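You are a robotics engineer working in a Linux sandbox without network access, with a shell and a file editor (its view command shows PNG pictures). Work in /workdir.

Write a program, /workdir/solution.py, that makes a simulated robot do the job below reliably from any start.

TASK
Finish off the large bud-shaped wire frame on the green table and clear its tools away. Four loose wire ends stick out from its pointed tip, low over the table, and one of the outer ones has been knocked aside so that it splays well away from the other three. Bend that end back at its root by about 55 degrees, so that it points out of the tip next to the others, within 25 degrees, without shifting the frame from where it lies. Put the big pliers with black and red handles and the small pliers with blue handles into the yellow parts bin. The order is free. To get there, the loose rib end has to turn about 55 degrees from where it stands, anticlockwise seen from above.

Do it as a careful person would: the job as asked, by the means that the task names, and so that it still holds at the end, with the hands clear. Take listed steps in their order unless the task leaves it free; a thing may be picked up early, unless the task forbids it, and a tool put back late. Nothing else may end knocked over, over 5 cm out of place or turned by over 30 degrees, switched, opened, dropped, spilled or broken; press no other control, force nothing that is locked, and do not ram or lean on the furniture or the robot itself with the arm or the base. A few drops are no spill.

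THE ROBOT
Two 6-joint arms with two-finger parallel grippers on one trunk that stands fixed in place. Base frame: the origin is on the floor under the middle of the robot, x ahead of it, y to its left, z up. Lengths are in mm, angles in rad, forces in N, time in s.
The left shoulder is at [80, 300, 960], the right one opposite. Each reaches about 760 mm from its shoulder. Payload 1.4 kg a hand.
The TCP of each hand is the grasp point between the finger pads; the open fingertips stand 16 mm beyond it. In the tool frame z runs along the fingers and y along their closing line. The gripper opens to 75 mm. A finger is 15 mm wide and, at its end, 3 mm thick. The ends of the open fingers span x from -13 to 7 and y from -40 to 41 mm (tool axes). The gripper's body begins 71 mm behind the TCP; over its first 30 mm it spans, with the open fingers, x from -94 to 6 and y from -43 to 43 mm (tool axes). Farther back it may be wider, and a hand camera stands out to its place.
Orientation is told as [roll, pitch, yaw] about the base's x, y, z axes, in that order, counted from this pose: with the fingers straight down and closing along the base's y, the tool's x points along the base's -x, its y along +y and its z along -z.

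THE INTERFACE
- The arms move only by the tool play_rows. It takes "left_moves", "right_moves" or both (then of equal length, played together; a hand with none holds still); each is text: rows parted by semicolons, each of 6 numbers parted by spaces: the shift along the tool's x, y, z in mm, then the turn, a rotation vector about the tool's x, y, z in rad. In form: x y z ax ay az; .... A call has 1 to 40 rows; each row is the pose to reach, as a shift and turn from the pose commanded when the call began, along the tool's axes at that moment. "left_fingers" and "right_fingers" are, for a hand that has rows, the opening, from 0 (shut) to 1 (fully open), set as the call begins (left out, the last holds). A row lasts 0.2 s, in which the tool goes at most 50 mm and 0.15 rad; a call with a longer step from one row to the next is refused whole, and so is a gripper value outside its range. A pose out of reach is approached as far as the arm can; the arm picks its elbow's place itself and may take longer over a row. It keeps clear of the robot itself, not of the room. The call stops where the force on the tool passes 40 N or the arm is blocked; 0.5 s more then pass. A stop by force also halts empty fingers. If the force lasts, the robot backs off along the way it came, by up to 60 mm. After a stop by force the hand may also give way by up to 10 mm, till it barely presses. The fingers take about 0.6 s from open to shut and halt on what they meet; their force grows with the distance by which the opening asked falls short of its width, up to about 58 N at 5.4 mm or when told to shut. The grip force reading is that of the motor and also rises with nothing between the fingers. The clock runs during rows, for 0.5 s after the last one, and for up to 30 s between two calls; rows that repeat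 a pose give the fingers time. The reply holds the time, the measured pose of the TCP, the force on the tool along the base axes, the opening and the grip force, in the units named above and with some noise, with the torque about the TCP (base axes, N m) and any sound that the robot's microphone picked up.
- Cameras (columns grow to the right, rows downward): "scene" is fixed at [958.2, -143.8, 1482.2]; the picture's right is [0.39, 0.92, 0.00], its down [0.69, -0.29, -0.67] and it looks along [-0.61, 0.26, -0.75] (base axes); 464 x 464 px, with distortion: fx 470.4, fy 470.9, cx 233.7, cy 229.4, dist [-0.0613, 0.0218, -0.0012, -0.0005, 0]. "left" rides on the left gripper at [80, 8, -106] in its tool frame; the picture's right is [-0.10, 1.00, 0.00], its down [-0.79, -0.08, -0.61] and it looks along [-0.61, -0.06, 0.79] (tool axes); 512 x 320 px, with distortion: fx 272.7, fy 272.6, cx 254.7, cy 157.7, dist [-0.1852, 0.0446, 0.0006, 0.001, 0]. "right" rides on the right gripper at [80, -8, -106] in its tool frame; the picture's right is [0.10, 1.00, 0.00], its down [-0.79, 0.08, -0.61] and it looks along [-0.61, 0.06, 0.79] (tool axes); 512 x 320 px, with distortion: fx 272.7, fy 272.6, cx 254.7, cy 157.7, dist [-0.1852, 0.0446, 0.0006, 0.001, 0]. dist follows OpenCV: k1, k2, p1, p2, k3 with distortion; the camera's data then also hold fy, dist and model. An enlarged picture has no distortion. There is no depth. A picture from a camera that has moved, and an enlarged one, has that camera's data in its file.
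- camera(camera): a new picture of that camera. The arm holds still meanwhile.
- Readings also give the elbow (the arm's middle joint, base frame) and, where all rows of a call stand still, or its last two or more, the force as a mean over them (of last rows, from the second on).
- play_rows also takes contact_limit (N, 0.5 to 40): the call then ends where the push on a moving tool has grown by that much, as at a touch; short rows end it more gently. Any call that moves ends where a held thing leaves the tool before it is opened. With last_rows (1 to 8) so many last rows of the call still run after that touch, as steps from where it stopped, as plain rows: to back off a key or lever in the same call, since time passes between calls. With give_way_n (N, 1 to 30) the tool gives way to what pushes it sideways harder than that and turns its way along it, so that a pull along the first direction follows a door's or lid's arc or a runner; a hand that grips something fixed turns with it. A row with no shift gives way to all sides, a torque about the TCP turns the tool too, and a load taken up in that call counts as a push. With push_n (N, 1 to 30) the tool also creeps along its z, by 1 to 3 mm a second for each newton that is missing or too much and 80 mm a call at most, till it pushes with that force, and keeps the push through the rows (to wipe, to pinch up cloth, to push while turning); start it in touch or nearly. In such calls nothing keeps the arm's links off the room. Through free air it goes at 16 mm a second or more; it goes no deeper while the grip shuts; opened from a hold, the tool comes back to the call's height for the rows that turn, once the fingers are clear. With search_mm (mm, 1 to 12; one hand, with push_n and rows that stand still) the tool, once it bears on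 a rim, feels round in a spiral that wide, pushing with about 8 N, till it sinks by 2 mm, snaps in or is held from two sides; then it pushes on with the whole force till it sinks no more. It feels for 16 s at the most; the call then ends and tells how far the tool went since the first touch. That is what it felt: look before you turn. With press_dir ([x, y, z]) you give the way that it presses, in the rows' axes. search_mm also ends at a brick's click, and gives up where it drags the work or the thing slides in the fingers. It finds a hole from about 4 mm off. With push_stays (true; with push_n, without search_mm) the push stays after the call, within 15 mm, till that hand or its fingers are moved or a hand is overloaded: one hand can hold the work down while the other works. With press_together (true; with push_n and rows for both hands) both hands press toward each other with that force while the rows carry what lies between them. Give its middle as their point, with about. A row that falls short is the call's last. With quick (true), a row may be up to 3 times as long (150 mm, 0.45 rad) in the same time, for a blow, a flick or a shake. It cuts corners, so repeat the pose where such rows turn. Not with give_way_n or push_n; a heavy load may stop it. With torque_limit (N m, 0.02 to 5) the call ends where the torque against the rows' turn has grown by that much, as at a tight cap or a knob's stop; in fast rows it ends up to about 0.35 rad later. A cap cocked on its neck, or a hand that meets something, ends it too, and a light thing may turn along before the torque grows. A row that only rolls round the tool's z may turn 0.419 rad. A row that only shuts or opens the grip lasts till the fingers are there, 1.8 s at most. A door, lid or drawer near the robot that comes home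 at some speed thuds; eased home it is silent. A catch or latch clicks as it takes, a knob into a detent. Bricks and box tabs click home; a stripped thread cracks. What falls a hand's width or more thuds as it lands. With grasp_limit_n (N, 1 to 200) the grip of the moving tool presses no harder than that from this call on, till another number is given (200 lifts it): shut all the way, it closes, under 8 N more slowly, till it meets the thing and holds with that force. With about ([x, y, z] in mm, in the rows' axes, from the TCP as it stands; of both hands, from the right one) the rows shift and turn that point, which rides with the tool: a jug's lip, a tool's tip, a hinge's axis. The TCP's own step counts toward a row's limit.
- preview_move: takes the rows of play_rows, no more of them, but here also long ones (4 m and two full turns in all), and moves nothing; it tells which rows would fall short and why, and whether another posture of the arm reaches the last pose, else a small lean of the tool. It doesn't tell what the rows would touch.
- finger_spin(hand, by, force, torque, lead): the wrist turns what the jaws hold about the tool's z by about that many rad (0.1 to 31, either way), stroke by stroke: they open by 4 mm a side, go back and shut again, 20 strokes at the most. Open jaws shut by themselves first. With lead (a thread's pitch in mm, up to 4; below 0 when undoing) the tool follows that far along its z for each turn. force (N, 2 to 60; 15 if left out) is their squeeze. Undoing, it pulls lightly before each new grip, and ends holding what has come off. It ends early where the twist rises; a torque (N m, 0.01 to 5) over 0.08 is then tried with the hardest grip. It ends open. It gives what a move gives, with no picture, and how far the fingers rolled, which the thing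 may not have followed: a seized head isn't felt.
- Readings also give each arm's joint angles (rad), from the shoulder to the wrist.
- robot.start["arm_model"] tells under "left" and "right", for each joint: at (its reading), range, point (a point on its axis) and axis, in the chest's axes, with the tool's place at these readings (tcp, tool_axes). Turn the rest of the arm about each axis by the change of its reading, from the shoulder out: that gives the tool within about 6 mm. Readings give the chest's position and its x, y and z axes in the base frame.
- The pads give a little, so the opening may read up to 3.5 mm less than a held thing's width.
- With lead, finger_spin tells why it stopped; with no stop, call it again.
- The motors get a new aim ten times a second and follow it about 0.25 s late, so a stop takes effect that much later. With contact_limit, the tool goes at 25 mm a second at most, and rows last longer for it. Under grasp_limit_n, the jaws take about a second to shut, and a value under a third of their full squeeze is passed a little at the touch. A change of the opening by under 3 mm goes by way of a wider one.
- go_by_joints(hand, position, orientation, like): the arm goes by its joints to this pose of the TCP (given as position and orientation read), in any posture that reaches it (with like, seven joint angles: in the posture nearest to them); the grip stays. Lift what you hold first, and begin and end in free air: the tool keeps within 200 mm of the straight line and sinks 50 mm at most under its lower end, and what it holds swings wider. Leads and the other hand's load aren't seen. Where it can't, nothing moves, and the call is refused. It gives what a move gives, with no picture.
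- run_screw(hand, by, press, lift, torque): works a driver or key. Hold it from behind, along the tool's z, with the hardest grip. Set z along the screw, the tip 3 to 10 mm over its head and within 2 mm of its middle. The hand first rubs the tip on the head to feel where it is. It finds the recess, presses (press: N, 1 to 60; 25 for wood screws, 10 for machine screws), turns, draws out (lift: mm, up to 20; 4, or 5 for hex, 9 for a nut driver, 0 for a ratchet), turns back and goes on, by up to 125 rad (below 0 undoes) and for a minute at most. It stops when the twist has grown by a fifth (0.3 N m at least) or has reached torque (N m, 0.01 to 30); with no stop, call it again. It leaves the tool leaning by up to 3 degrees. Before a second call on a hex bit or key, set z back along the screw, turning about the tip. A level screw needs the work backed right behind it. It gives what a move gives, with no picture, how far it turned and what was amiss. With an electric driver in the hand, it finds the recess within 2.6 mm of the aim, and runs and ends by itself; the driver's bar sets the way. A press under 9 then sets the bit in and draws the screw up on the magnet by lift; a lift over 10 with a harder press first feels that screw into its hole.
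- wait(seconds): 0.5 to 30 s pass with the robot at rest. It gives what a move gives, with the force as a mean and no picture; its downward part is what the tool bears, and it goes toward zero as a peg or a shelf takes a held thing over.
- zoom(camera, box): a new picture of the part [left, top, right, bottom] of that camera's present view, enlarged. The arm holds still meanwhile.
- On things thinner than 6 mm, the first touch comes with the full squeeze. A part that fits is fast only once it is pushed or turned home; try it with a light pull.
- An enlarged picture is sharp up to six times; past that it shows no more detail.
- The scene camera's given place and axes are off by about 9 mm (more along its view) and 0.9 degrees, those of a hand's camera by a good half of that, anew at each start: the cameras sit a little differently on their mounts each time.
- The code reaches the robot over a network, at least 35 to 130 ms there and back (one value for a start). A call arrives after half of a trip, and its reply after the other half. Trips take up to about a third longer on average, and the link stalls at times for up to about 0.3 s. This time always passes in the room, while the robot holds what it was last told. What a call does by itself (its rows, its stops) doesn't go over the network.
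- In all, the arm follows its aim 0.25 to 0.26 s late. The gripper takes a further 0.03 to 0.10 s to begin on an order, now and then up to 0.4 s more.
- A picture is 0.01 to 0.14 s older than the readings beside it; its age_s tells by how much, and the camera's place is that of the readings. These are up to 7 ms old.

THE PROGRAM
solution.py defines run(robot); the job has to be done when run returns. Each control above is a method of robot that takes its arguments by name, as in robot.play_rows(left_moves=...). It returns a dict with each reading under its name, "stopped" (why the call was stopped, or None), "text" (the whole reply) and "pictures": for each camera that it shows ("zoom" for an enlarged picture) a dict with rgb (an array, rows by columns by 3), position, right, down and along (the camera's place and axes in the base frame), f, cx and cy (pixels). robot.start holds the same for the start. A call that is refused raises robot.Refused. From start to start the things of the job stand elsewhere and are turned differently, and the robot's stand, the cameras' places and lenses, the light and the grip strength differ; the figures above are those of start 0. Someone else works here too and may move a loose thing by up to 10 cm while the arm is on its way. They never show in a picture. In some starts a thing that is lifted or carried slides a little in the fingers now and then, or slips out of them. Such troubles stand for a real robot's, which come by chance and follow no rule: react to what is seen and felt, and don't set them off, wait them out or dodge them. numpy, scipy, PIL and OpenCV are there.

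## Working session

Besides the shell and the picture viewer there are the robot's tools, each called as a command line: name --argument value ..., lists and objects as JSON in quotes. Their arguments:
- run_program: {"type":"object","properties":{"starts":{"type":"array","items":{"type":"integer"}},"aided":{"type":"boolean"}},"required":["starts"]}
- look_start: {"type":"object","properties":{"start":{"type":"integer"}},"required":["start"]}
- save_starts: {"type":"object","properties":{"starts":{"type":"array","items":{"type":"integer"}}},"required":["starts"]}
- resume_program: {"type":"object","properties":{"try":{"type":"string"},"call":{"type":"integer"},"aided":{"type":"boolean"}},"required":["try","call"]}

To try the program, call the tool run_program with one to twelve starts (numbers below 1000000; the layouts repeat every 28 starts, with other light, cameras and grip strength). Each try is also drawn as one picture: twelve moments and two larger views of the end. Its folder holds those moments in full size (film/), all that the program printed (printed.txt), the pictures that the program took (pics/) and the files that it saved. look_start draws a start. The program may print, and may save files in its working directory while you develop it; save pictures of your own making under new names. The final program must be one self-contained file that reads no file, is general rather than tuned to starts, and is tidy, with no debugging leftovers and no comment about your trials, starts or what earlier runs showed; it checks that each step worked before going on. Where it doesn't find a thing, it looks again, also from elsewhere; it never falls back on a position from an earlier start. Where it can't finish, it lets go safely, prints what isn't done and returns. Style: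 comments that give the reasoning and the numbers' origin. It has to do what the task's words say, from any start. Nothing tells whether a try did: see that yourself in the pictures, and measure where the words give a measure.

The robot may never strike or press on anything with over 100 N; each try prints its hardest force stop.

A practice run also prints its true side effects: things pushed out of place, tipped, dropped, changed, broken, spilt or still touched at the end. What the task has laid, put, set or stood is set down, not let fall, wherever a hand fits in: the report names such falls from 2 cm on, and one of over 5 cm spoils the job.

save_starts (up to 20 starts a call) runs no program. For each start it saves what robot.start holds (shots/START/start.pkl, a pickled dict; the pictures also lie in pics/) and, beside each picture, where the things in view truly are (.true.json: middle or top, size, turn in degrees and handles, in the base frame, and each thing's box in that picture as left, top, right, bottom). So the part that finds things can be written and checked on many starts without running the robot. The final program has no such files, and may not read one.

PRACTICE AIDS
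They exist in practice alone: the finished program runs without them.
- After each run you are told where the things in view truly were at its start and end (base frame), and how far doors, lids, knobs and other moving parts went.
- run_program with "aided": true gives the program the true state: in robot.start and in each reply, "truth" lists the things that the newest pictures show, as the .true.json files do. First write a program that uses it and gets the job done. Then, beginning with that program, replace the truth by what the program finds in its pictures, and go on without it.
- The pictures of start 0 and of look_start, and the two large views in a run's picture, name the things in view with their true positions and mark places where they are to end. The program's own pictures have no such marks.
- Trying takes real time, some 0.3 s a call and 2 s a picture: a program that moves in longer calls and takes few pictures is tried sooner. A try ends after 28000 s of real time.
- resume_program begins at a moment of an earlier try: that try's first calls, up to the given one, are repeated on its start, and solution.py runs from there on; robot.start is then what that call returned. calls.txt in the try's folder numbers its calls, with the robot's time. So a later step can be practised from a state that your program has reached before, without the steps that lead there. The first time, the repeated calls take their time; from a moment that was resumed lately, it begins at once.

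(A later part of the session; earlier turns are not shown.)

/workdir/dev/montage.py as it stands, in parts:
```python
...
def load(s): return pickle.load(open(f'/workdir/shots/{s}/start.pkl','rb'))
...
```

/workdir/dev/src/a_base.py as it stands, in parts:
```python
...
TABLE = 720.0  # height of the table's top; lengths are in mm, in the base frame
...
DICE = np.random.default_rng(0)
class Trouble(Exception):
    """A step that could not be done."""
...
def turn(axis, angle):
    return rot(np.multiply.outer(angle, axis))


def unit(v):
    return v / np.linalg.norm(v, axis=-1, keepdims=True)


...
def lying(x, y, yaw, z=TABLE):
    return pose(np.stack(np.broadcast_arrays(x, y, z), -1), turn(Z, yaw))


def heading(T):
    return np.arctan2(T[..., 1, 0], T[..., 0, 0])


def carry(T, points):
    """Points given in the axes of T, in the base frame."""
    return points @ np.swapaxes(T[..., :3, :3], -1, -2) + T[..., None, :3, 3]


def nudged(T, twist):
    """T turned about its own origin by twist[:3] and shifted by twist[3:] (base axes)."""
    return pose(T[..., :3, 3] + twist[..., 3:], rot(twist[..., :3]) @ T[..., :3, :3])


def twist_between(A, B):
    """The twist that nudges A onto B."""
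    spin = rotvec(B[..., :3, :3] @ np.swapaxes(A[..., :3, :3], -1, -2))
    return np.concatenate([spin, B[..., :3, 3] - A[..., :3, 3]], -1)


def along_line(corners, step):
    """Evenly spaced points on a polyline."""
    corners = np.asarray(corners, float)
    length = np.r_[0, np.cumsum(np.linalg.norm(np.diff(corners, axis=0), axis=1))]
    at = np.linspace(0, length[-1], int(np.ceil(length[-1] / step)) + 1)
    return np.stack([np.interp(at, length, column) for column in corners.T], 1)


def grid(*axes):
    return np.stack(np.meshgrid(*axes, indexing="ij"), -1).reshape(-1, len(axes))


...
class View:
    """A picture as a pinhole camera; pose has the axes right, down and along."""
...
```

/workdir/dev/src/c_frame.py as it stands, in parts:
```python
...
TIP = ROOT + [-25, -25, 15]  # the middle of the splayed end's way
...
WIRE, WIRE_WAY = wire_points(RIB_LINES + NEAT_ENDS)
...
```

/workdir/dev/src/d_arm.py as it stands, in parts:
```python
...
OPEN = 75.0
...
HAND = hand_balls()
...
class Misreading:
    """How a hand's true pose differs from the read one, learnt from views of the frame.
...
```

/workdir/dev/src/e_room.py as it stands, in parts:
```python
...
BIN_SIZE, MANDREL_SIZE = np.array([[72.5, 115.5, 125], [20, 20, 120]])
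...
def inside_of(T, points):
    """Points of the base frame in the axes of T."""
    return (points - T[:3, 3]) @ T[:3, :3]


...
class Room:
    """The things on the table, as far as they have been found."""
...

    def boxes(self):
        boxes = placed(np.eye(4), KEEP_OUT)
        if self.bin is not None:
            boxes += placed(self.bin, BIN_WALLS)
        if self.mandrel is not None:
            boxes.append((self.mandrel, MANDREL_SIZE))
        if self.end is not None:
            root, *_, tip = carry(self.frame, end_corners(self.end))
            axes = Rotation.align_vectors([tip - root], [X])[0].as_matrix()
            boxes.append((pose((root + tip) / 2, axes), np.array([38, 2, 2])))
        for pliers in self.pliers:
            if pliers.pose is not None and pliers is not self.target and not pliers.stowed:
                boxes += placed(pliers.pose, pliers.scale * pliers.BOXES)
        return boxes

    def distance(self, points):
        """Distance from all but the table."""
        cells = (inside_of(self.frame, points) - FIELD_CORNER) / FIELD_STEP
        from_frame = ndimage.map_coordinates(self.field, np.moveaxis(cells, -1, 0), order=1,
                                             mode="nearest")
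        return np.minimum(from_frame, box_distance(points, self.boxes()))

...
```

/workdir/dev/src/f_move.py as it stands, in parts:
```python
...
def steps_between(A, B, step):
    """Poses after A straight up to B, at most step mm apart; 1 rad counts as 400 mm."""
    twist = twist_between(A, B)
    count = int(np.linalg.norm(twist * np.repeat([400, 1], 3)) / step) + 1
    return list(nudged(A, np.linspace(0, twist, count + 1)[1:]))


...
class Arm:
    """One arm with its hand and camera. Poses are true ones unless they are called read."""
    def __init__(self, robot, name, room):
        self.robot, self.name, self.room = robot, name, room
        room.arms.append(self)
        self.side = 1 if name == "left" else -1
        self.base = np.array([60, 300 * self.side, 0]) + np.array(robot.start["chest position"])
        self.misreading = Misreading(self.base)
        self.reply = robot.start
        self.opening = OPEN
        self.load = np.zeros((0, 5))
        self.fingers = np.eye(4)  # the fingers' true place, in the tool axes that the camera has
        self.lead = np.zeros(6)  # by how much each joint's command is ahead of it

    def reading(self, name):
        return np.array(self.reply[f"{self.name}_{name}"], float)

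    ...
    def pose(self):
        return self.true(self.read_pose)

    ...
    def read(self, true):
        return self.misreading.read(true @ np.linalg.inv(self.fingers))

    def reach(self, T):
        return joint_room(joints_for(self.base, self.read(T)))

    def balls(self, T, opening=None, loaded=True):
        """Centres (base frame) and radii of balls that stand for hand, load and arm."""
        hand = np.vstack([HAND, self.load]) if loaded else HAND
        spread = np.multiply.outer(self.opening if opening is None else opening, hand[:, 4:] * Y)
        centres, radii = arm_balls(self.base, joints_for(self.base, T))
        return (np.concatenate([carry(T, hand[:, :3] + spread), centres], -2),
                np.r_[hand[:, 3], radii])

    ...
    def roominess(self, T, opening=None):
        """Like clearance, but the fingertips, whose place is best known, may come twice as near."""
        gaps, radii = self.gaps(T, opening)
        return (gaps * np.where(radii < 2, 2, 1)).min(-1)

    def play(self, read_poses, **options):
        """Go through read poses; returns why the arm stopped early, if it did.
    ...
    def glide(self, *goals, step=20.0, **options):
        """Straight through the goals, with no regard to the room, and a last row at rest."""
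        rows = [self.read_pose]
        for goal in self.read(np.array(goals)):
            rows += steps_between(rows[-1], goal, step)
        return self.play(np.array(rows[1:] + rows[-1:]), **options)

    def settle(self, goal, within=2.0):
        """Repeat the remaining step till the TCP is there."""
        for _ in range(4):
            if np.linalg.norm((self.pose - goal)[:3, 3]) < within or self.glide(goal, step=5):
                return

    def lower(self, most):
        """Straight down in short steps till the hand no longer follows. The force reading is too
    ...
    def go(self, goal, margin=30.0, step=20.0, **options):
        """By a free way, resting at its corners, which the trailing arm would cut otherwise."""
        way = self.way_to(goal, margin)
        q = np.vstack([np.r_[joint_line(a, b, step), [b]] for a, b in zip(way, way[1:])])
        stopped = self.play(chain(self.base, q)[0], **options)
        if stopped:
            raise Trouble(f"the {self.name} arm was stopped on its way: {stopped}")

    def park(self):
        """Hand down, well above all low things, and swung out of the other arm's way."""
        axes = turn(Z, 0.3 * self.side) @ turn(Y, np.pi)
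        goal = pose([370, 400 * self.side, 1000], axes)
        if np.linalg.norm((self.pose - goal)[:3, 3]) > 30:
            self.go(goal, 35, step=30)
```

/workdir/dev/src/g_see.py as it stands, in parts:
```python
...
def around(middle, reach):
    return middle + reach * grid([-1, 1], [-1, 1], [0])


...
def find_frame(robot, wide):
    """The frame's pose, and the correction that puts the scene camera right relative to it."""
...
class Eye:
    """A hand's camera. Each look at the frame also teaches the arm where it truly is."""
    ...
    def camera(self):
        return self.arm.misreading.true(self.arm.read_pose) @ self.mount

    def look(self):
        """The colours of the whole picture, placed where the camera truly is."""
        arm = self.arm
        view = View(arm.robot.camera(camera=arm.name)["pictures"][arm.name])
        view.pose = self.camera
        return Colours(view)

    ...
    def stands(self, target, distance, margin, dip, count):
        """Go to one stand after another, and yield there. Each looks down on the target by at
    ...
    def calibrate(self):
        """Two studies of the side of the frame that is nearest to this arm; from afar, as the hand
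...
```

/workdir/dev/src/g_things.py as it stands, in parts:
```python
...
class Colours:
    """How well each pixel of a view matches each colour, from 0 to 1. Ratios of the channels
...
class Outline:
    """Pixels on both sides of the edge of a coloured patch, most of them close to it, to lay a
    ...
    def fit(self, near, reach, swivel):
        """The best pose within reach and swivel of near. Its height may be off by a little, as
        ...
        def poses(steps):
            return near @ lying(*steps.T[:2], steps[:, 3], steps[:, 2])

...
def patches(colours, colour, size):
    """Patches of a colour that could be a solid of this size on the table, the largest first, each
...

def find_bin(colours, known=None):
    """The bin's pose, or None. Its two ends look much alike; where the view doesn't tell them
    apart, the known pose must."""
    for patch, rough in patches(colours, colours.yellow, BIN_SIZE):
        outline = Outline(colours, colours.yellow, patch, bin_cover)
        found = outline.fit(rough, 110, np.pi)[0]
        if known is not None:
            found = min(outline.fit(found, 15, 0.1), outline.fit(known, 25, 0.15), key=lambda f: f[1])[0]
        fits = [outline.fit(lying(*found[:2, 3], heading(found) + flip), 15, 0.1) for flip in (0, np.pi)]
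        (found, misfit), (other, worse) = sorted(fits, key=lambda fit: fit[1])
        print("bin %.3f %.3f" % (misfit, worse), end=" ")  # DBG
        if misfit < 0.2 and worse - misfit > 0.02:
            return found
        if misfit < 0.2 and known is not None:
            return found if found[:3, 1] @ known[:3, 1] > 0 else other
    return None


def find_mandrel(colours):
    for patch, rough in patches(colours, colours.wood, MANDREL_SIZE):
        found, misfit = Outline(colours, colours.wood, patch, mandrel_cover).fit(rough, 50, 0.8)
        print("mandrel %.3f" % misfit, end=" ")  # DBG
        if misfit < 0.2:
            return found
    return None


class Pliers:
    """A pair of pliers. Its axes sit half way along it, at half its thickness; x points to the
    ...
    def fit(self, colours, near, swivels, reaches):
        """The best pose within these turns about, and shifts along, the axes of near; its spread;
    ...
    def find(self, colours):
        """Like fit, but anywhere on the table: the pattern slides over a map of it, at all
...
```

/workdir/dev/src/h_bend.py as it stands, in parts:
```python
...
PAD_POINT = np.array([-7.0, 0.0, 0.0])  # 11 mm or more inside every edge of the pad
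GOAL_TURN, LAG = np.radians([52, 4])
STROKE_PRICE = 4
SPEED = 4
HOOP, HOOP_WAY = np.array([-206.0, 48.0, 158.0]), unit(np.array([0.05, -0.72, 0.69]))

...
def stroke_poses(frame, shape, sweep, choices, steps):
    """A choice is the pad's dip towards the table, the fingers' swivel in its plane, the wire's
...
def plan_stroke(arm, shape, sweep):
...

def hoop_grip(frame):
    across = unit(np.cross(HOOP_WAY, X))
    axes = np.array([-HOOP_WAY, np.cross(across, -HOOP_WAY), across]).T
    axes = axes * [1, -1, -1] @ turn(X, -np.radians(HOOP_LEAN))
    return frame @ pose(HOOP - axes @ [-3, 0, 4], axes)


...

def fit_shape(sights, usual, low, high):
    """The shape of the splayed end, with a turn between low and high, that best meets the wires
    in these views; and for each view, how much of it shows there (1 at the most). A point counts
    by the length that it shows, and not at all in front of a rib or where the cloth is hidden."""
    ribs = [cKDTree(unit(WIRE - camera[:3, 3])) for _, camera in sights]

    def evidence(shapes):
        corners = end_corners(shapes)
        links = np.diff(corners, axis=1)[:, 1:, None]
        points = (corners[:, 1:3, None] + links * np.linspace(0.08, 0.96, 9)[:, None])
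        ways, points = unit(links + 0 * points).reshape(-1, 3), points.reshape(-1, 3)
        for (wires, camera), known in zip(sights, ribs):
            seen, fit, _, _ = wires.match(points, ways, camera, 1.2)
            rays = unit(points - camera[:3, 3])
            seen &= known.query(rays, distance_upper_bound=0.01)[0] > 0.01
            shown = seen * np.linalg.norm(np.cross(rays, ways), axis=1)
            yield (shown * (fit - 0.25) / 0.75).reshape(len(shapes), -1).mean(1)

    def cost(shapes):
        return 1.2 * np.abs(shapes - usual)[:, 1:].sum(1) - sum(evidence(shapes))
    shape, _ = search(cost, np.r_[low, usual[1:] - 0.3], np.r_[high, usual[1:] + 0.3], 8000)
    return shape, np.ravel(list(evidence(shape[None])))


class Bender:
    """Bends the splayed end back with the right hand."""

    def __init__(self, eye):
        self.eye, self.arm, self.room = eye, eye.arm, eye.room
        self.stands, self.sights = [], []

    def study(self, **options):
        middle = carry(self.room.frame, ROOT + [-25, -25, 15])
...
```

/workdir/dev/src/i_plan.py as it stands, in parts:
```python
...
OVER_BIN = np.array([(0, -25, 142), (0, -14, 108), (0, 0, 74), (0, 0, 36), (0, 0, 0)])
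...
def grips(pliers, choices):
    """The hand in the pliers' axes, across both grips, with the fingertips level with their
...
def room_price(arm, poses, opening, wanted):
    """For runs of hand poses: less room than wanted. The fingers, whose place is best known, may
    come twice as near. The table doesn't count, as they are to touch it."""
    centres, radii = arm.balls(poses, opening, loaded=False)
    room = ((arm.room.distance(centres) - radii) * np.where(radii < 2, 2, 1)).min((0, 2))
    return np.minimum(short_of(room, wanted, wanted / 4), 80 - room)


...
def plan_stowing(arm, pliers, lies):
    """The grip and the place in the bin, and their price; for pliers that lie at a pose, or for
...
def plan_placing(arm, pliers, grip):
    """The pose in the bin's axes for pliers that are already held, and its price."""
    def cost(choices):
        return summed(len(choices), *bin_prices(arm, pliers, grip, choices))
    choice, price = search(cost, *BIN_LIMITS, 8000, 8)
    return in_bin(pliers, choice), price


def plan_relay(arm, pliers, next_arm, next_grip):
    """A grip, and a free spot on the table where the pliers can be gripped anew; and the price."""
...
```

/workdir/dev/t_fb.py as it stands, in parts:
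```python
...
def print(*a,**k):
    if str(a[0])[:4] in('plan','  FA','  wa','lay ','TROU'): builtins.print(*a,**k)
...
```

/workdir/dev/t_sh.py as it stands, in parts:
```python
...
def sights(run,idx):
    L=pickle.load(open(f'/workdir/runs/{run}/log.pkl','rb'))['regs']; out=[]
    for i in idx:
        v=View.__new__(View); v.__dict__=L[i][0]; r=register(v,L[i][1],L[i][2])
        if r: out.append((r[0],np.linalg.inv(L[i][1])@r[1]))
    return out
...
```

```bash
cd /workdir; python3 - <<'E'
p='/workdir/dev/src/i_plan.py'; s=open(p).read()
s=s.replace("80 - room)","80 + np.abs(room))")
open(p,'w').write(s)

p='/workdir/dev/src/g_things.py'; s=open(p).read()
a=s.index('def find_bin('); b=s.index('def find_mandrel(')
s=s[:a]+'''def find_bin(colours, known=None):
    """The bin's pose and whether the view tells its two ends apart, or None. Where it doesn't,
    they stay as in the known pose. Right fits misplace 3 to 16 % of the outline's pixels."""
    for patch, rough in patches(colours, colours.yellow, BIN_SIZE):
        outline = Outline(colours, colours.yellow, patch, bin_cover)
        fits = [outline.fit(rough, 110, np.pi)]
        if known is not None:
            fits.append(outline.fit(known, 30, 0.15))
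        best = min(fits, key=lambda fit: fit[1])[0]
        fits = [outline.fit(lying(*best[:2, 3], heading(best) + flip), 15, 0.1)
                for flip in (0, np.pi)]
        (found, misfit), (other, worse) = sorted(fits, key=lambda fit: fit[1])
        print("bin %.3f %.3f" % (misfit, worse), end=" ")  # DBG
        if misfit < 0.2:
            sure = worse - misfit > 0.03
            turned = known is not None and found[:3, 1] @ known[:3, 1] < 0
            return (other if turned and not sure else found), sure
    return None


'''+s[b:]
open(p,'w').write(s)

p='/workdir/dev/src/h_bend.py'; s=open(p).read()
a=s.index('def hoop_grip('); b=s.index('def fit_shape('); c=s.index('class Bender:')
s=s[:a]+s[b:c]+'''class Holder:
    """Holds the light frame by a hoop with the left hand, or bending would drag it along."""

    def __init__(self, eye):
        self.eye, self.arm = eye, eye.arm
        # The fingers close across the hoop, and lean by 35 degrees to come from outside the frame.
        across = unit(np.cross(HOOP_WAY, X))
        axes = np.array([-HOOP_WAY, np.cross(across, HOOP_WAY), -across]).T @ turn(X, -0.61)
        self.grip = eye.room.frame @ pose(HOOP - axes @ [-3, 0, 4], axes)

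    def hold(self):
        arm, grip = self.arm, self.grip
        arm.grip(26)  # narrow enough for the meshes on either side of the hoop
        seen = 0
        for back in 170, 110, 45:
            arm.go(grip @ pose(-back * Z), 25)
            seen += bool(self.eye.study(around(grip[:3, 3], 80), 0.6))
        if not seen:
            raise Trouble("the frame's hoop isn't where it was")
        arm.settle(grip @ pose(-30 * Z))
        arm.in_frame = True
        arm.glide(grip, step=5)
        arm.settle(grip, 1.5)
        arm.grip(0, grasp_limit_n=15)
        print("held", arm.reading("grip_width"), arm.reading("grasp_force"), twist_between(grip, arm.pose)[3:])  # DBG
        self.check()

    def check(self):
        """The hoop is a bundle of wires about 6 mm thick."""
        arm = self.arm
        arm.reply = arm.robot.wait(seconds=0.5)
        if not 1.5 < arm.reading("grip_width") < 14 or apart(arm.pose, self.grip) > 15:
            raise Trouble("the left hand doesn't hold the frame's hoop")


class Bender:
    """Bends the splayed end back with the right hand."""

    def __init__(self, eye):
        self.eye, self.arm, self.room = eye, eye.arm, eye.room
        self.target = carry(self.room.frame, TIP)[0]
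        self.stands, self.sights = [], []

    def study(self):
        sight = self.eye.study(around(self.target, 55), 0.4)
        if sight:
            self.sights.append(sight)
        return sight

    def measure(self, less, more):
        """Find the end's shape in the sights, at most that much less or more turned than thought."""
        usual = self.room.end
        shape, shares = fit_shape(self.sights, usual, usual[0] - less, usual[0] + more)
        print("shape", np.degrees(shape), shares * 10)  # DBG
        if shares.sum() < 0.25:
            raise Trouble("the splayed wire end can't be made out")
        self.room.end = shape

    def review(self, less, more):
        """Look from two sides; where possible from earlier stands, as the arm is well known there."""
        self.sights = []
        self.stands.reverse()
        for stand in self.stands[:]:
            self.arm.go(stand, 30)
            if not self.study():
                self.stands = []
        if len(self.stands) < 2:
            self.stands = []
            for stand in self.eye.stands(self.target, (240, 320), 35, 0.58, 6):
                if self.study():
                    self.stands.append(stand)
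                if len(self.stands) == 2:
                    break
        if len(self.sights) < 2:
            raise Trouble("the frame's tip can't be seen from two sides")
        self.measure(less, more)

    def plan(self):
        """All of the rest in one stroke, or a half or a third of it, which may leave more room."""
        shape, self.room.end = self.room.end, None
        left = GOAL_TURN - shape[0]
        sweeps = [left / k + SPRING_BACK for k in (1, 2, 3) if k == 1 or left / k > np.radians(12)]
        plans = [(*plan_stroke(self.arm, shape, sweep), sweep) for sweep in sweeps]
        self.room.end = shape
        choice, price, sweep = min(plans, key=lambda plan: plan[1] + 4 * left / plan[2])
        print("plan %.0f deg price %.1f" % (np.degrees(sweep), price), np.degrees(choice[:3]).round(), choice[3:])  # DBG
        if price > 60:
            raise Trouble("the right hand has no room at the wire end")
        return choice[None], sweep

    def stroke(self):
        """Push the end round its root with the flat of a finger; returns by how much at most."""
        arm, room = self.arm, self.room
        choice, sweep = self.plan()
        arm.grip(choice[0, 3])
        # Come in by two halts, each with a look at the frame that corrects the arm.
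        entry = stroke_poses(room.frame, room.end, sweep, choice, 3)[0][0, 0]
        halts = pose(entry[:3, 3] + 45 * unit(DICE.normal(size=(200, 3))), entry[:3, :3])
        arm.go(halts[np.argmax(arm.roominess(halts) - 100 * (arm.reach(halts) < 0.03))], 25)
        seen = bool(self.study())
        arm.go(entry, 15, step=8)
        if not self.study() and not seen:
            raise Trouble("the frame doesn't show from close by")
        self.measure(0.06, 0.06)
        steps = 2 + int(sweep * 70 / 4)  # 4 mm apart, 70 mm from the root
        entry, first, *push, last, away = stroke_poses(room.frame, room.end, sweep, choice, steps)[0][:, 0]
        arm.settle(entry)
        arm.settle(nudged(entry, twist_between(entry, first) / 3))
        arm.glide(first, step=4)
        print(" in", twist_between(first, arm.pose)[3:], state(arm.robot))  # DBG
        if apart(arm.pose, first) < 8:
            self.push(np.array(push), sweep)
            arm.glide(last, step=6)
        else:
            away, sweep = entry, 0
        arm.glide(away, step=8)
        print("   out", twist_between(arm.pose, away)[3:])  # DBG
        room.end = room.end + X * sweep
        return sweep

    def push(self, poses, sweep):
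        """The soft arm falls behind by some 25 mm before the wire yields, so each call starts
        from where the hand has got to. Much more means that it is caught on something else."""
        arm, lag = self.arm, np.zeros(6)
        for rows in np.array_split(poses, int(sweep / np.radians(9)) + 1) + 2 * [poses[-1:]]:
            stopped = arm.play(arm.read(np.r_[rows, rows[-1:]]))
            lag += twist_between(arm.pose, rows[-1])
            print("   ", twist_between(arm.pose, rows[-1])[3:].round(), state(arm.robot))  # DBG
            if stopped or np.linalg.norm(lag[3:]) > 55 or apart(arm.pose, poses[-1]) < 3.5:
                break
        # Take the push off in quarters, till the hand follows freely.
        for _ in range(0 if stopped else 4):
            goal = nudged(arm.pose, -lag / 4)
            arm.glide(goal, step=6)
            print("   back", apart(arm.pose, goal).round(1), np.linalg.norm(lag[3:] / 4).round(1), end="")  # DBG
            if apart(arm.pose, goal) < 0.3 * np.linalg.norm(lag[3:] / 4):
                break

    def bend(self, holder):
        self.review(self.room.end[0] + 0.2, 1.3 - self.room.end[0])
        for _ in range(6):
            if self.room.end[0] > ENOUGH_TURN:
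                return
            if not holder.arm.in_frame:
                holder.hold()
            holder.check()
            self.review(self.stroke() + 0.1, 0.3)
            print("end", state(self.arm.robot))  # DBG
        if self.room.end[0] <= ENOUGH_TURN:
            raise Trouble("the wire end doesn't stay bent")
'''
s=s.replace('''GOAL_TURN, LAG = np.radians([52, 4])
STROKE_PRICE = 4
SPEED = 4
''','''# The end is to turn by 55 degrees, give or take 25. It springs back by about 4.
GOAL_TURN, ENOUGH_TURN, SPRING_BACK = np.radians([53, 43, 4])
''')
open(p,'w').write(s)

p='/workdir/dev/src/a_base.py'; s=open(p).read()
s=s.replace('''def along_line(''','''def apart(A, B):
    return np.linalg.norm((A - B)[..., :3, 3], axis=-1)


def along_line(''',1)
open(p,'w').write(s)
p='/workdir/dev/src/f_move.py'; s=open(p).read()
s=s.replace("np.linalg.norm((self.pose - goal)[:3, 3])","apart(self.pose, goal)")
s=s.replace('''        self.load = np.zeros((0, 5))
''','''        self.load = np.zeros((0, 5))  # balls like HAND's
        self.in_frame = False  # whether the fingers are among the frame's wires
''')
s=s.replace('''    def park(self):''','''    def leave_frame(self):
        if self.in_frame:
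            self.grip(26)
            self.glide(self.pose @ pose(-80 * Z), step=8)
            self.in_frame = False

    def park(self):''')
open(p,'w').write(s)
E
cat > dev/src/j_stow.py <<'E'


# ---------------------------------------------------------------- putting the pliers away

def places_to_look(hint):
    """Twice where a thing is thought to be, then all over the near side of the table."""
    places = grid([400], [150, 400, -100, 550, -300], [TABLE])
    return [(place, 1) for place in places] if hint is None else [(hint[:3, 3], 2)] + places_to_look(None)


def scan(eyes, hint, dip):
    """Yields the colours of ever new views, each from the hand that is nearer to the place."""
    for place, count in places_to_look(hint):
        eye = min(eyes, key=lambda eye: np.linalg.norm(place - eye.arm.base))
        for _ in eye.stands(place, (330, 420), 45, dip, count):
            yield eye.look()
        eye.arm.park()


class Stower:
    """Puts one pair of pliers into the bin. Things may be moved at any time and the pliers may
    slide in the fingers, so every approach ends with a fresh look."""

    def __init__(self, eyes, pliers):
        self.eyes, self.pliers, self.room = eyes, pliers, eyes[0].room
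        self.eye = self.arm = None  # of the hand at work
        self.grip = None  # that hand in the pliers' axes, while it holds them
        self.home = None  # where it took them from

    def see_pliers(self, colours, least):
        """Right fits score 1.3 and more on whole pliers, wrong ones 0.7 at most."""
        pliers, room = self.pliers, self.room
        fits = [pliers.find(colours)]
        if pliers.pose is not None:
            near = lying(*pliers.pose[:2, 3], heading(pliers.pose), TABLE + pliers.rest)
            fits.append(pliers.fit(colours, near, [0, 0, 0.2], [25, 25, 14]))
        found, _, score = max(fits, key=lambda fit: fit[2])
        print("see %.2f" % score, (found - (0 if pliers.pose is None else pliers.pose))[:3, 3].round(), end=" ")  # DBG
        if score < least:
            return False
        pliers.pose = found
        pliers.seen_at.append(found[:3, 3])
        ends = inside_of(room.bin, carry(found, grid([-60, 60], [0], [0])))
        pliers.stowed = (np.abs(ends[:, :2]) < BIN_SIZE[:2]).all()
        mandrel = find_mandrel(colours)
        if mandrel is not None:
            room.mandrel = mandrel
        return True

    def locate(self):
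        """From above all low things, as they may not be where they were."""
        self.room.floor = TABLE + BIN_SIZE[2]
        if not any(self.see_pliers(colours, 1.05) for colours in scan(self.eyes, self.pliers.pose, 1.0)):
            raise Trouble(f"the {self.pliers.name} can't be found")
        self.room.floor = TABLE

    def plan(self, relays):
        """The hand, its grip, and a spot to lay the pliers down on first, or None. That is worth
        its price of 8 where no hand has room both at the pliers and in the bin."""
        pliers = self.pliers
        plans = []
        for eye in self.eyes:
            choice, price = plan_stowing(eye.arm, pliers, pliers.pose)[0]
            plans.append((price, eye, grips(pliers, choice[:3])[0], None))
        if min(plan[0] for plan in plans) > 9 + 10 * relays:
            eye = min(self.eyes, key=lambda eye: apart(pliers.pose, pose(eye.arm.base)))
            for next_eye in self.eyes:
                for choice, later in plan_stowing(next_eye.arm, pliers, None):
                    if later < 10:
                        next_grip = grips(pliers, choice[:3])[0]
                        grip, spot, price = plan_relay(eye.arm, pliers, next_eye.arm, next_grip)
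                        plans.append((price + later + 8 + 10 * relays, eye, grip, spot))
        price, *plan = min(plans, key=lambda plan: plan[0])
        print("\nplans", [(round(p[0], 1), p[1].arm.name[0], p[3] is not None) for p in plans])  # DBG
        if price > 80:
            raise Trouble(f"no hand has room to move the {pliers.name}")
        return plan

    def pick(self, grip):
        """Whether the pliers are in the hand; if not, it is clear of them again."""
        arm, pliers = self.arm, self.pliers
        planned = self.home = pliers.pose
        arm.grip(OPEN, grasp_limit_n=200)
        arm.go(planned @ grip @ pose(-90 * Z), 25)
        if self.room.distance(planned[None, :3, 3]) < 130:
            self.eye.study(carry(self.room.frame, WIRE), 0.9)
        for back in 90, 45:
            arm.settle(pliers.pose @ grip @ pose(-back * Z), 4)
            seen = self.see_pliers(self.eye.look(), 0.85)
            moved = np.linalg.norm(twist_between(planned, pliers.pose) * np.repeat([100, 1], 3))
            if not seen or moved > 25:
                arm.glide(planned @ grip @ pose(-90 * Z))
                return False
        # The handles are 19 mm high at most: a touch within the first 14 of 26 mm is on them.
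        above = pose(26 * Z) @ pliers.pose @ grip
        arm.glide(above, step=8)
        arm.settle(above)
        gone = arm.lower(45)
        print("\npick gone", gone, state(arm.robot))  # DBG
        if gone is not None and gone > 14:
            self.home = lying(*pliers.pose[:2, 3], heading(pliers.pose), TABLE + pliers.rest)
            arm.grip(0)
            print("width", arm.reading("grip_width"), arm.reading("grasp_force"))  # DBG
            if 28 < arm.reading("grip_width") / pliers.scale < 68:
                self.take_up(grip)
                self.move(arm.glide(pose(55 * Z) @ arm.pose, step=10))
                self.see_in_hand(self.eye.look())
                return True
            arm.grip(OPEN)
        arm.glide(above, planned @ grip @ pose(-90 * Z), step=10)
        return False

    def take_up(self, grip):
        centres, radii = self.pliers.balls(0.0)
        self.grip = grip
        self.arm.load = np.c_[inside_of(grip, centres), radii, 0 * radii]

    def move(self, stopped):
        if stopped:
            raise Trouble(f"the {self.arm.name} hand was stopped: {stopped}")

    def holds(self):
        return self.grip is not None and self.arm.reading("grip_width") > 12

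    def see_in_hand(self, colours):
        """They may have slid along the pads, or swung about the line between them."""
        pliers, hand = self.pliers, self.arm.pose
        near = hand @ np.linalg.inv(self.grip)
        found, _, score = pliers.fit(colours, near, [0.1, 0.4, 0.12], [25, 5, 12])
        print("in hand %.2f" % score, (twist_between(np.eye(4), np.linalg.inv(near) @ found) * np.repeat([57.3, 1], 3)).round(1), self.arm.reading("grip_width"), state(self.arm.robot))  # DBG
        if not self.holds():
            raise Trouble(f"the {pliers.name} slipped out of the hand")
        if score > 0.7:
            self.take_up(np.linalg.inv(found) @ hand)

    def let_go(self, *way_out):
        """Open by 8 mm a side, as there may be no more room, and leave."""
        arm, pliers = self.arm, self.pliers
        pliers.pose = arm.pose @ np.linalg.inv(self.grip)
        arm.grip(min(arm.reading("grip_width") + 18, OPEN))
        self.grip, arm.load = None, arm.load[:0]
        self.move(arm.glide(*way_out, step=10))

    def lay_down(self, spot):
        arm = self.arm
        goal = spot @ self.grip
        arm.go(pose(50 * Z) @ goal, 20)
        arm.settle(pose(25 * Z) @ goal, 4)
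        gone = arm.lower(60)
        print("\nlaid", gone, state(arm.robot))  # DBG
        self.let_go(pose(25 * Z) @ arm.pose, arm.pose @ pose(-90 * Z))

    def set_in_bin(self):
        """Whether the pliers were set down in the bin; if not, they are still in the hand."""
        arm, pliers, room = self.arm, self.pliers, self.room
        for _ in range(5):
            end, price = plan_placing(arm, pliers, self.grip)
            print("placing", round(price, 1), end[:3, 3].round())  # DBG
            if price > 40:
                return False
            planned = room.bin @ pose(OVER_BIN[0]) @ end @ self.grip
            arm.go(planned, 25)
            arm.settle(planned, 4)
            colours = self.eye.look()
            self.see_in_hand(colours)
            if not see_bin(room, colours):
                return False
            way = room.bin @ pose(OVER_BIN) @ end @ self.grip
            print("hover", (twist_between(planned, way[0]) * np.repeat([57.3, 1], 3)).round(1), "believed", (np.linalg.inv(room.bin) @ arm.pose @ np.linalg.inv(self.grip))[:3, 3].round(1))  # DBG
            if np.linalg.norm(twist_between(planned, way[0]) * np.repeat([150, 1], 3)) > 22:
                continue
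            if self.descend(way):
                self.let_go(*way[-2::-1])
                return True
            self.move(arm.glide(*(at for at in way[::-1] if at[2, 3] > arm.pose[2, 3] - 5), step=10))
        return False

    def descend(self, way):
        """In short moves, so that landing on a rim is felt before it presses. Whether the pliers
        then bear on the floor, or on the other pair, which is 19 mm thick."""
        arm = self.arm
        arm.settle(way[0])
        for a, b in zip(way[:3], way[1:4]):
            for goal in steps_between(a, b, 20):
                self.move(arm.glide(goal, step=6))
                print("  d", twist_between(arm.pose, goal)[3:].round().astype(int), end="")  # DBG
                if arm.pose[2, 3] - goal[2, 3] > 8:
                    return False
        arm.lower(60)
        print("\nabove the floor", (arm.pose - way[-1])[:3, 3].round(1), state(arm.robot))  # DBG
        return arm.pose[2, 3] - way[-1][2, 3] < 30

    def stow(self):
        pliers, room = self.pliers, self.room
        room.target, relays = pliers, 0
        self.locate()
        for _ in range(8):
            if pliers.stowed:
                return
            self.eye, grip, spot = self.plan(relays)
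            self.arm = self.eye.arm
            for arm in set(room.arms) - {self.arm}:
                arm.park()
            if self.pick(grip):
                if spot is not None or not self.set_in_bin():
                    self.lay_down(self.home if spot is None else spot)
                    relays += 1
                self.arm.grip(OPEN)
            if not self.see_pliers(self.eye.look(), 0.95):
                self.locate()
        if not pliers.stowed:
            raise Trouble(f"the {pliers.name} are still outside the bin")

    def make_safe(self):
        """After trouble: pliers that are still held go back on the table."""
        if self.holds():
            try:
                self.lay_down(self.home)
            except Trouble:
                if self.holds():
                    self.arm.lower(300)
                    self.let_go(pose(100 * Z) @ self.arm.pose)
        elif self.grip is not None:
            self.pliers.pose = self.arm.pose @ np.linalg.inv(self.grip)
            self.grip, self.arm.load = None, self.arm.load[:0]


def see_bin(room, colours):
    found = find_bin(colours, room.bin)
    if found:
        room.move_bin(found[0])
    return found
E
cat > dev/src/k_run.py <<'E'


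# ---------------------------------------------------------------- the whole job

class Job:
    def __init__(self, robot):
        self.robot, self.room = robot, Room()
        self.eyes = [Eye(Arm(robot, name, self.room)) for name in ("left", "right")]
        # The big pair's grips are red for their first 33 mm, the small pair's blue all along.
        self.room.pliers = [Pliers("big pliers", 1.0, "red", -5), Pliers("blue pliers", 0.8, "blue", -110)]
        self.stowers = [Stower(self.eyes, pliers) for pliers in self.room.pliers]

    def survey(self):
        """Find the frame from the scene camera, with the arms elsewhere if they hide it, and get
        a first idea of the rest."""
        room = self.room
        for radius, swing, height in (None,) * 3, (330, 0.3, 1000), (230, -0.6, 1060), (250, 0.5, 1100):
            for arm in room.arms if radius else []:
                axes = turn(Z, swing * arm.side)
                arm.glide(pose([*(arm.base + radius * axes[:, 0])[:2], height], axes @ turn(Y, np.pi)))
            wide = self.robot.camera(camera="scene")["pictures"]["scene"]
            found = find_frame(self.robot, wide)
            if found:
                break
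        else:
            raise Trouble("the wire frame can't be found")
        frame, correction = found
        if room.frame is None or np.abs(carry(frame, WIRE) - carry(room.frame, WIRE)).max() > 12:
            room.frame = frame
            for arm in room.arms:
                arm.misreading = Misreading(arm.base)
        view = View(wide)
        view.pose = correction @ view.pose
        colours = Colours(view)
        see_bin(room, colours)
        mandrel = find_mandrel(colours)
        if mandrel is not None:
            room.mandrel = mandrel
        for pliers in room.pliers:
            found, _, score = pliers.find(colours)
            if score > (0.6 if pliers.pose is None else 0.9) and not pliers.stowed:
                pliers.pose = found
        print("\nsurvey", room.frame[:2, 3].round(), [None if T is None else (T[:2, 3].round().tolist(), round(np.degrees(heading(T)))) for T in (room.bin, room.mandrel, *(p.pose for p in room.pliers))])  # DBG

    def get_ready(self):
        """Survey the table, set both arms right, and look at the bin till its front is known."""
        room = self.room
        room.floor = TABLE + BIN_SIZE[2]
        self.survey()
        for eye in self.eyes:
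            eye.calibrate()
            eye.arm.park()
        if not any(found and found[1] for found in (see_bin(room, c) for c in scan(self.eyes, room.bin, 0.7))):
            raise Trouble("the parts bin can't be found")
        for arm in room.arms:
            arm.park()
        room.floor = TABLE

    def bend(self):
        left, right = self.eyes
        self.room.target = None
        left.arm.park()
        Bender(right).bend(Holder(left))

    def clear_hands(self):
        for stower in self.stowers:
            stower.make_safe()
        for arm in self.room.arms:
            arm.leave_frame()
            if self.room.frame is not None:
                arm.park()


def run(robot):
    job = Job(robot)
    steps = [(f"The {stower.pliers.name} are not in the bin", stower.stow) for stower in job.stowers]
    steps.append(("The wire end is not bent back", job.bend))
    steps = steps[STEPS]  # DBG
    ready = False
    for failure, step in steps:
        for _ in range(4):
            try:
                if not ready:
                    job.get_ready()
                step()
                ready = True
            except (Trouble, robot.Refused) as trouble:
                print(f"Trouble: {trouble}.")
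                ready = False
            try:
                job.clear_hands()
            except (Trouble, robot.Refused) as trouble:
                print(f"Trouble: {trouble}.")
            if ready:
                break
        else:
            print(f"NOT DONE: {failure}.")
E
python3 - <<'E'
p='/workdir/dev/src/e_room.py'; s=open(p).read()
s=s.replace('''    def boxes(self):''','''    def move_bin(self, found):
        for pliers in self.pliers:
            if pliers.stowed:
                pliers.pose = found @ np.linalg.inv(self.bin) @ pliers.pose
        self.bin = found

    def boxes(self):''')
open(p,'w').write(s)
E
cat > dev/xlib.py <<'E'


np.set_printoptions(suppress=True,precision=1,linewidth=200)
AIDED=[False]
def state(robot):
    if 'truth' not in robot.start: return ''
    out={}; T={}
    for t in robot.camera(camera=CAM[0]).get('truth',[]):
        T[t['name']]=t
        if 'loose' in t['name'] and abs(t['now'])>1.5: out[t['name'][14:]]=(round(55-t['now'],1),*map(int,t['pivot'])) if t['name']=='loose rib end' else t['now']
    for n in('combination pliers','small blue pliers','parts bin'):
        if n in T: t=T[n]; out[n[:4]]=(*map(int,t['centre']),int(t['yaw']),int(t['tilt']))
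    return out
CAM=['left']
_play=Arm.play
def _p(self,*a,**o):
    CAM[0]=self.name; return _play(self,*a,**o)
Arm.play=_p
E
echo 'STEPS=slice(0,2)' > dev/x10.py; dev/build.sh "xlib.py x10.py"
```

```text
1947 ../solution.py
```

run_program --starts '[0]' --aided true

```text
start 0: the program ran to its end; ended at 505 s after 252 calls; force stops 0; side effects: none; picture: runs/023_start0/film.png
truly, at the start (base frame, mm): combination pliers middle [385.0, 214.0, 728.0], turned -71.0 degrees; scrap tray top [395.0, -140.0, 724.0], turned -180.0 degrees; small blue pliers middle [426.0, 388.0, 727.0], turned -159.0 degrees; pliers handle middle [404.0, 236.0, 728.0], turned to 1.0 degrees (shut 0.0, open 32.0); pliers handle middle [444.0, 368.0, 726.0], turned to 6.0 degrees (shut 0.0, open 32.0); parts bin middle [395.0, -140.0, 782.0], turned -180.0 degrees; thick wooden mandrel middle [485.0, 480.0, 780.0], turned -180.0 degrees; upright wire end tip middle [636.0, 513.0, 879.0], turned to -0.0 degrees (shut 0.0, open 178.0); loose rib end tip middle [682.0, -160.0, 752.0], turned to -0.0 degrees (shut 0.0, open 178.0); large wire frame middle [681.0, 84.0, 870.0], turned -180.0 degrees; loose rib end middle middle [684.0, -123.0, 756.0], turned to -0.0 degrees (shut 0.0, open 178.0); loose rib end tip middle [717.0, -167.0, 777.0], turned to -0.0 degrees (shut 0.0, open 178.0); loose rib end middle middle [709.0, -125.0, 771.0], turned to -0.0 degrees (shut 0.0, open 178.0); small started wire frame middle [615.0, 600.0, 770.0], turned 180.0 degrees; loose rib end tip middle [742.0, -142.0, 760.0], turned to -0.0 degrees (shut 0.0, open 178.0); loose rib end middle middle [729.0, -110.0, 761.0], turned to 0.0 degrees (shut 0.0, open 178.0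)
truly, at the end (base frame, mm): combination pliers middle [395.0, -131.0, 732.0], turned -90.0 degrees; scrap tray top [395.0, -136.0, 724.0], turned -180.0 degrees; small blue pliers middle [447.0, -123.0, 736.0], turned 79.0 degrees; thick wooden mandrel middle [485.0, 480.0, 780.0], turned -180.0 degrees; straight wire end tip middle [565.0, 246.0, 869.0], turned to -0.0 degrees (shut 0.0, open 178.0); red lamp cord middle [148.0, -549.0, 1093.0]; raised wire end tip middle [593.0, 152.0, 987.0], turned to -0.0 degrees (shut 0.0, open 178.0); raised wire end middle middle [574.0, 136.0, 977.0], turned to 0.0 degrees (shut 0.0, open 178.0); parts bin middle [395.0, -136.0, 782.0], turned -180.0 degrees; pliers handle middle [428.0, -130.0, 746.0], turned to -0.0 degrees (shut 0.0, open 32.0); pliers handle middle [419.0, -117.0, 732.0], turned to -0.0 degrees (shut 0.0, open 32.0); small started wire frame middle [615.0, 600.0, 770.0], turned 180.0 degrees
truly, parts that move: pliers handle turns from 0 (shut) to 32 (open) degrees: 1 at the start, 0.6 to 1 on the way, 0.6 at the end; pliers handle turns from 0 (shut) to 32 (open) degrees: 6 at the start, 6 to 6 on the way, 6 at the end; upright wire end tip turns from 0 (shut) to 178 (open) degrees: -0 at the start, -0 to -0 on the way, -0 at the end; loose rib end tip turns from 0 (shut) to 178 (open) degrees: -0 at the start, -0 to -0 on the way, -0 at the end; loose rib end middle turns from 0 (shut) to 178 (open) degrees: -0 at the start, -0 to -0 on the way, -0 at the end; loose rib end tip turns from 0 (shut) to 178 (open) degrees: -0 at the start, -0 to -0 on the way, -0 at the end; loose rib end middle turns from 0 (shut) to 178 (open) degrees: -0 at the start, -0 to -0 on the way, -0 at the end; loose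 rib end tip turns from 0 (shut) to 178 (open) degrees: -0 at the start, -0 to -0 on the way, -0 at the end
6.5] None
pick gone 30.809879532028617 {'comb': (395, -131, 732, -90, 0), 'smal': (446, 309, 727, -118, 0), 'part': (395, -136, 782, -180, 0)}
width 40.2 57.6
in hand 1.47 [ 2.3  3.9 -0.3 -4.1 -0.3 -2.3] 40.2 {'comb': (395, -131, 732, -90, 0), 'smal': (442, 310, 767, -119, 1), 'part': (395, -136, 782, -180, 0)}
placing 0.6 [-31.  -7.  15.]
in hand 1.64 [-2.   1.3  0.5 -3.2  0.5 -6.5] 40.2 {'comb': (395, -131, 732, -90, 0), 'smal': (445, -106, 877, 88, 20), 'part': (395, -136, 782, -180, 0)}
bin 0.001 0.002 hover [  1.5   1.8  -0.6 -15.6   7.    5.4] believed [-47.3 -26.5 149.9]
  d [ 2 -2  3]  d [0 0 5]  d [-2  3  2]  d [-2  2  2]  d [-1  3 -3]  d [ 0 -2  8]  low 14.2 [-4.2  4.9  0.5] None  low 2.8 [-4.4  6.8  2.2] None
above the floor [-1.1  0.2 11.2] {'comb': (395, -132, 733, -90, 2), 'smal': (428, -123, 754, 87, 18), 'part': (395, -136, 782, -180, 0)}
see 0.85 [ 23.  -2. -22.] see 0.97 [ 14.  12. -32.] see 0.35 [258.  72. -18.] see 0.34 [181. 420. -18.] see 0.80 [ 16.  11. -32.] see 0.26 [355. 646. -20.] see 0.60 [-15.  20. -18.] Trouble: the blue pliers can't be found.
scene share 0.37
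bin 0.065 0.088 mandrel 0.558 mandrel 0.025 
survey [688.  88.] [([397.0, -132.0], 179), ([493.0, 472.0], 33), ([389.0, -124.0], -89), ([425.0, -125.0], 85)]
reg 0.41 [-1, 1, 2, 11, -4, -5] reg 0.41 [0, 0, 0, 0, 7, 0] reg 0.38 [2, -1, -2, -8, 0, 1] reg 0.40 [0, 0, 0, 3, -1, -3] bin 0.032 0.122 see 0.93 [ 18.  12. -32.] see 0.69 [-15. -47. -23.] see 0.45 [ 14. -11. -20.] see 0.37 [186. 395. -18.] see 0.90 [ 19.  12. -30.] see 0.34 [ 95. 491. -18.] see 0.59 [ 15.  16. -31.] Trouble: the blue pliers can't be found.
scene share 0.37
bin 0.062 0.083 mandrel 0.547 mandrel 0.028 
survey [688.  88.] [([400.0, -130.0], -180), ([492.0, 474.0], 39), ([392.0, -122.0], -88), ([425.0, -125.0], 85)]
bin 0.032 0.105 see 0.83 [ 19.   7. -32.] see 0.68 [-17. -43. -18.] see 0.59 [-13. -52. -19.] see 0.34 [114. 433. -18.] see 0.76 [ 16.  13. -27.] see 0.35 [161. 448. -18.] see 0.95 [ 18.  23. -32.] Trouble: the blue pliers can't be found.
scene share 0.37
bin 0.060 0.079 mandrel 0.539 mandrel 0.035 
survey [688.  88.] [([401.0, -130.0], 180), ([490.0, 476.0], 33), ([393.0, -122.0], -89), ([425.0, -125.0], 85)]
bin 0.037 0.135 see 0.86 [ 21.  12. -32.] see 0.69 [-16. -39. -19.] see 0.34 [138. 343. -19.] see 0.38 [135. 301. -12.] see 0.86 [ 19.  11. -32.] see 0.35 [126. 452. -18.] see 0.90 [ 17.  16. -31.] Trouble: the blue pliers can't be found.
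NOT DONE: The blue pliers are not in the bin.
```

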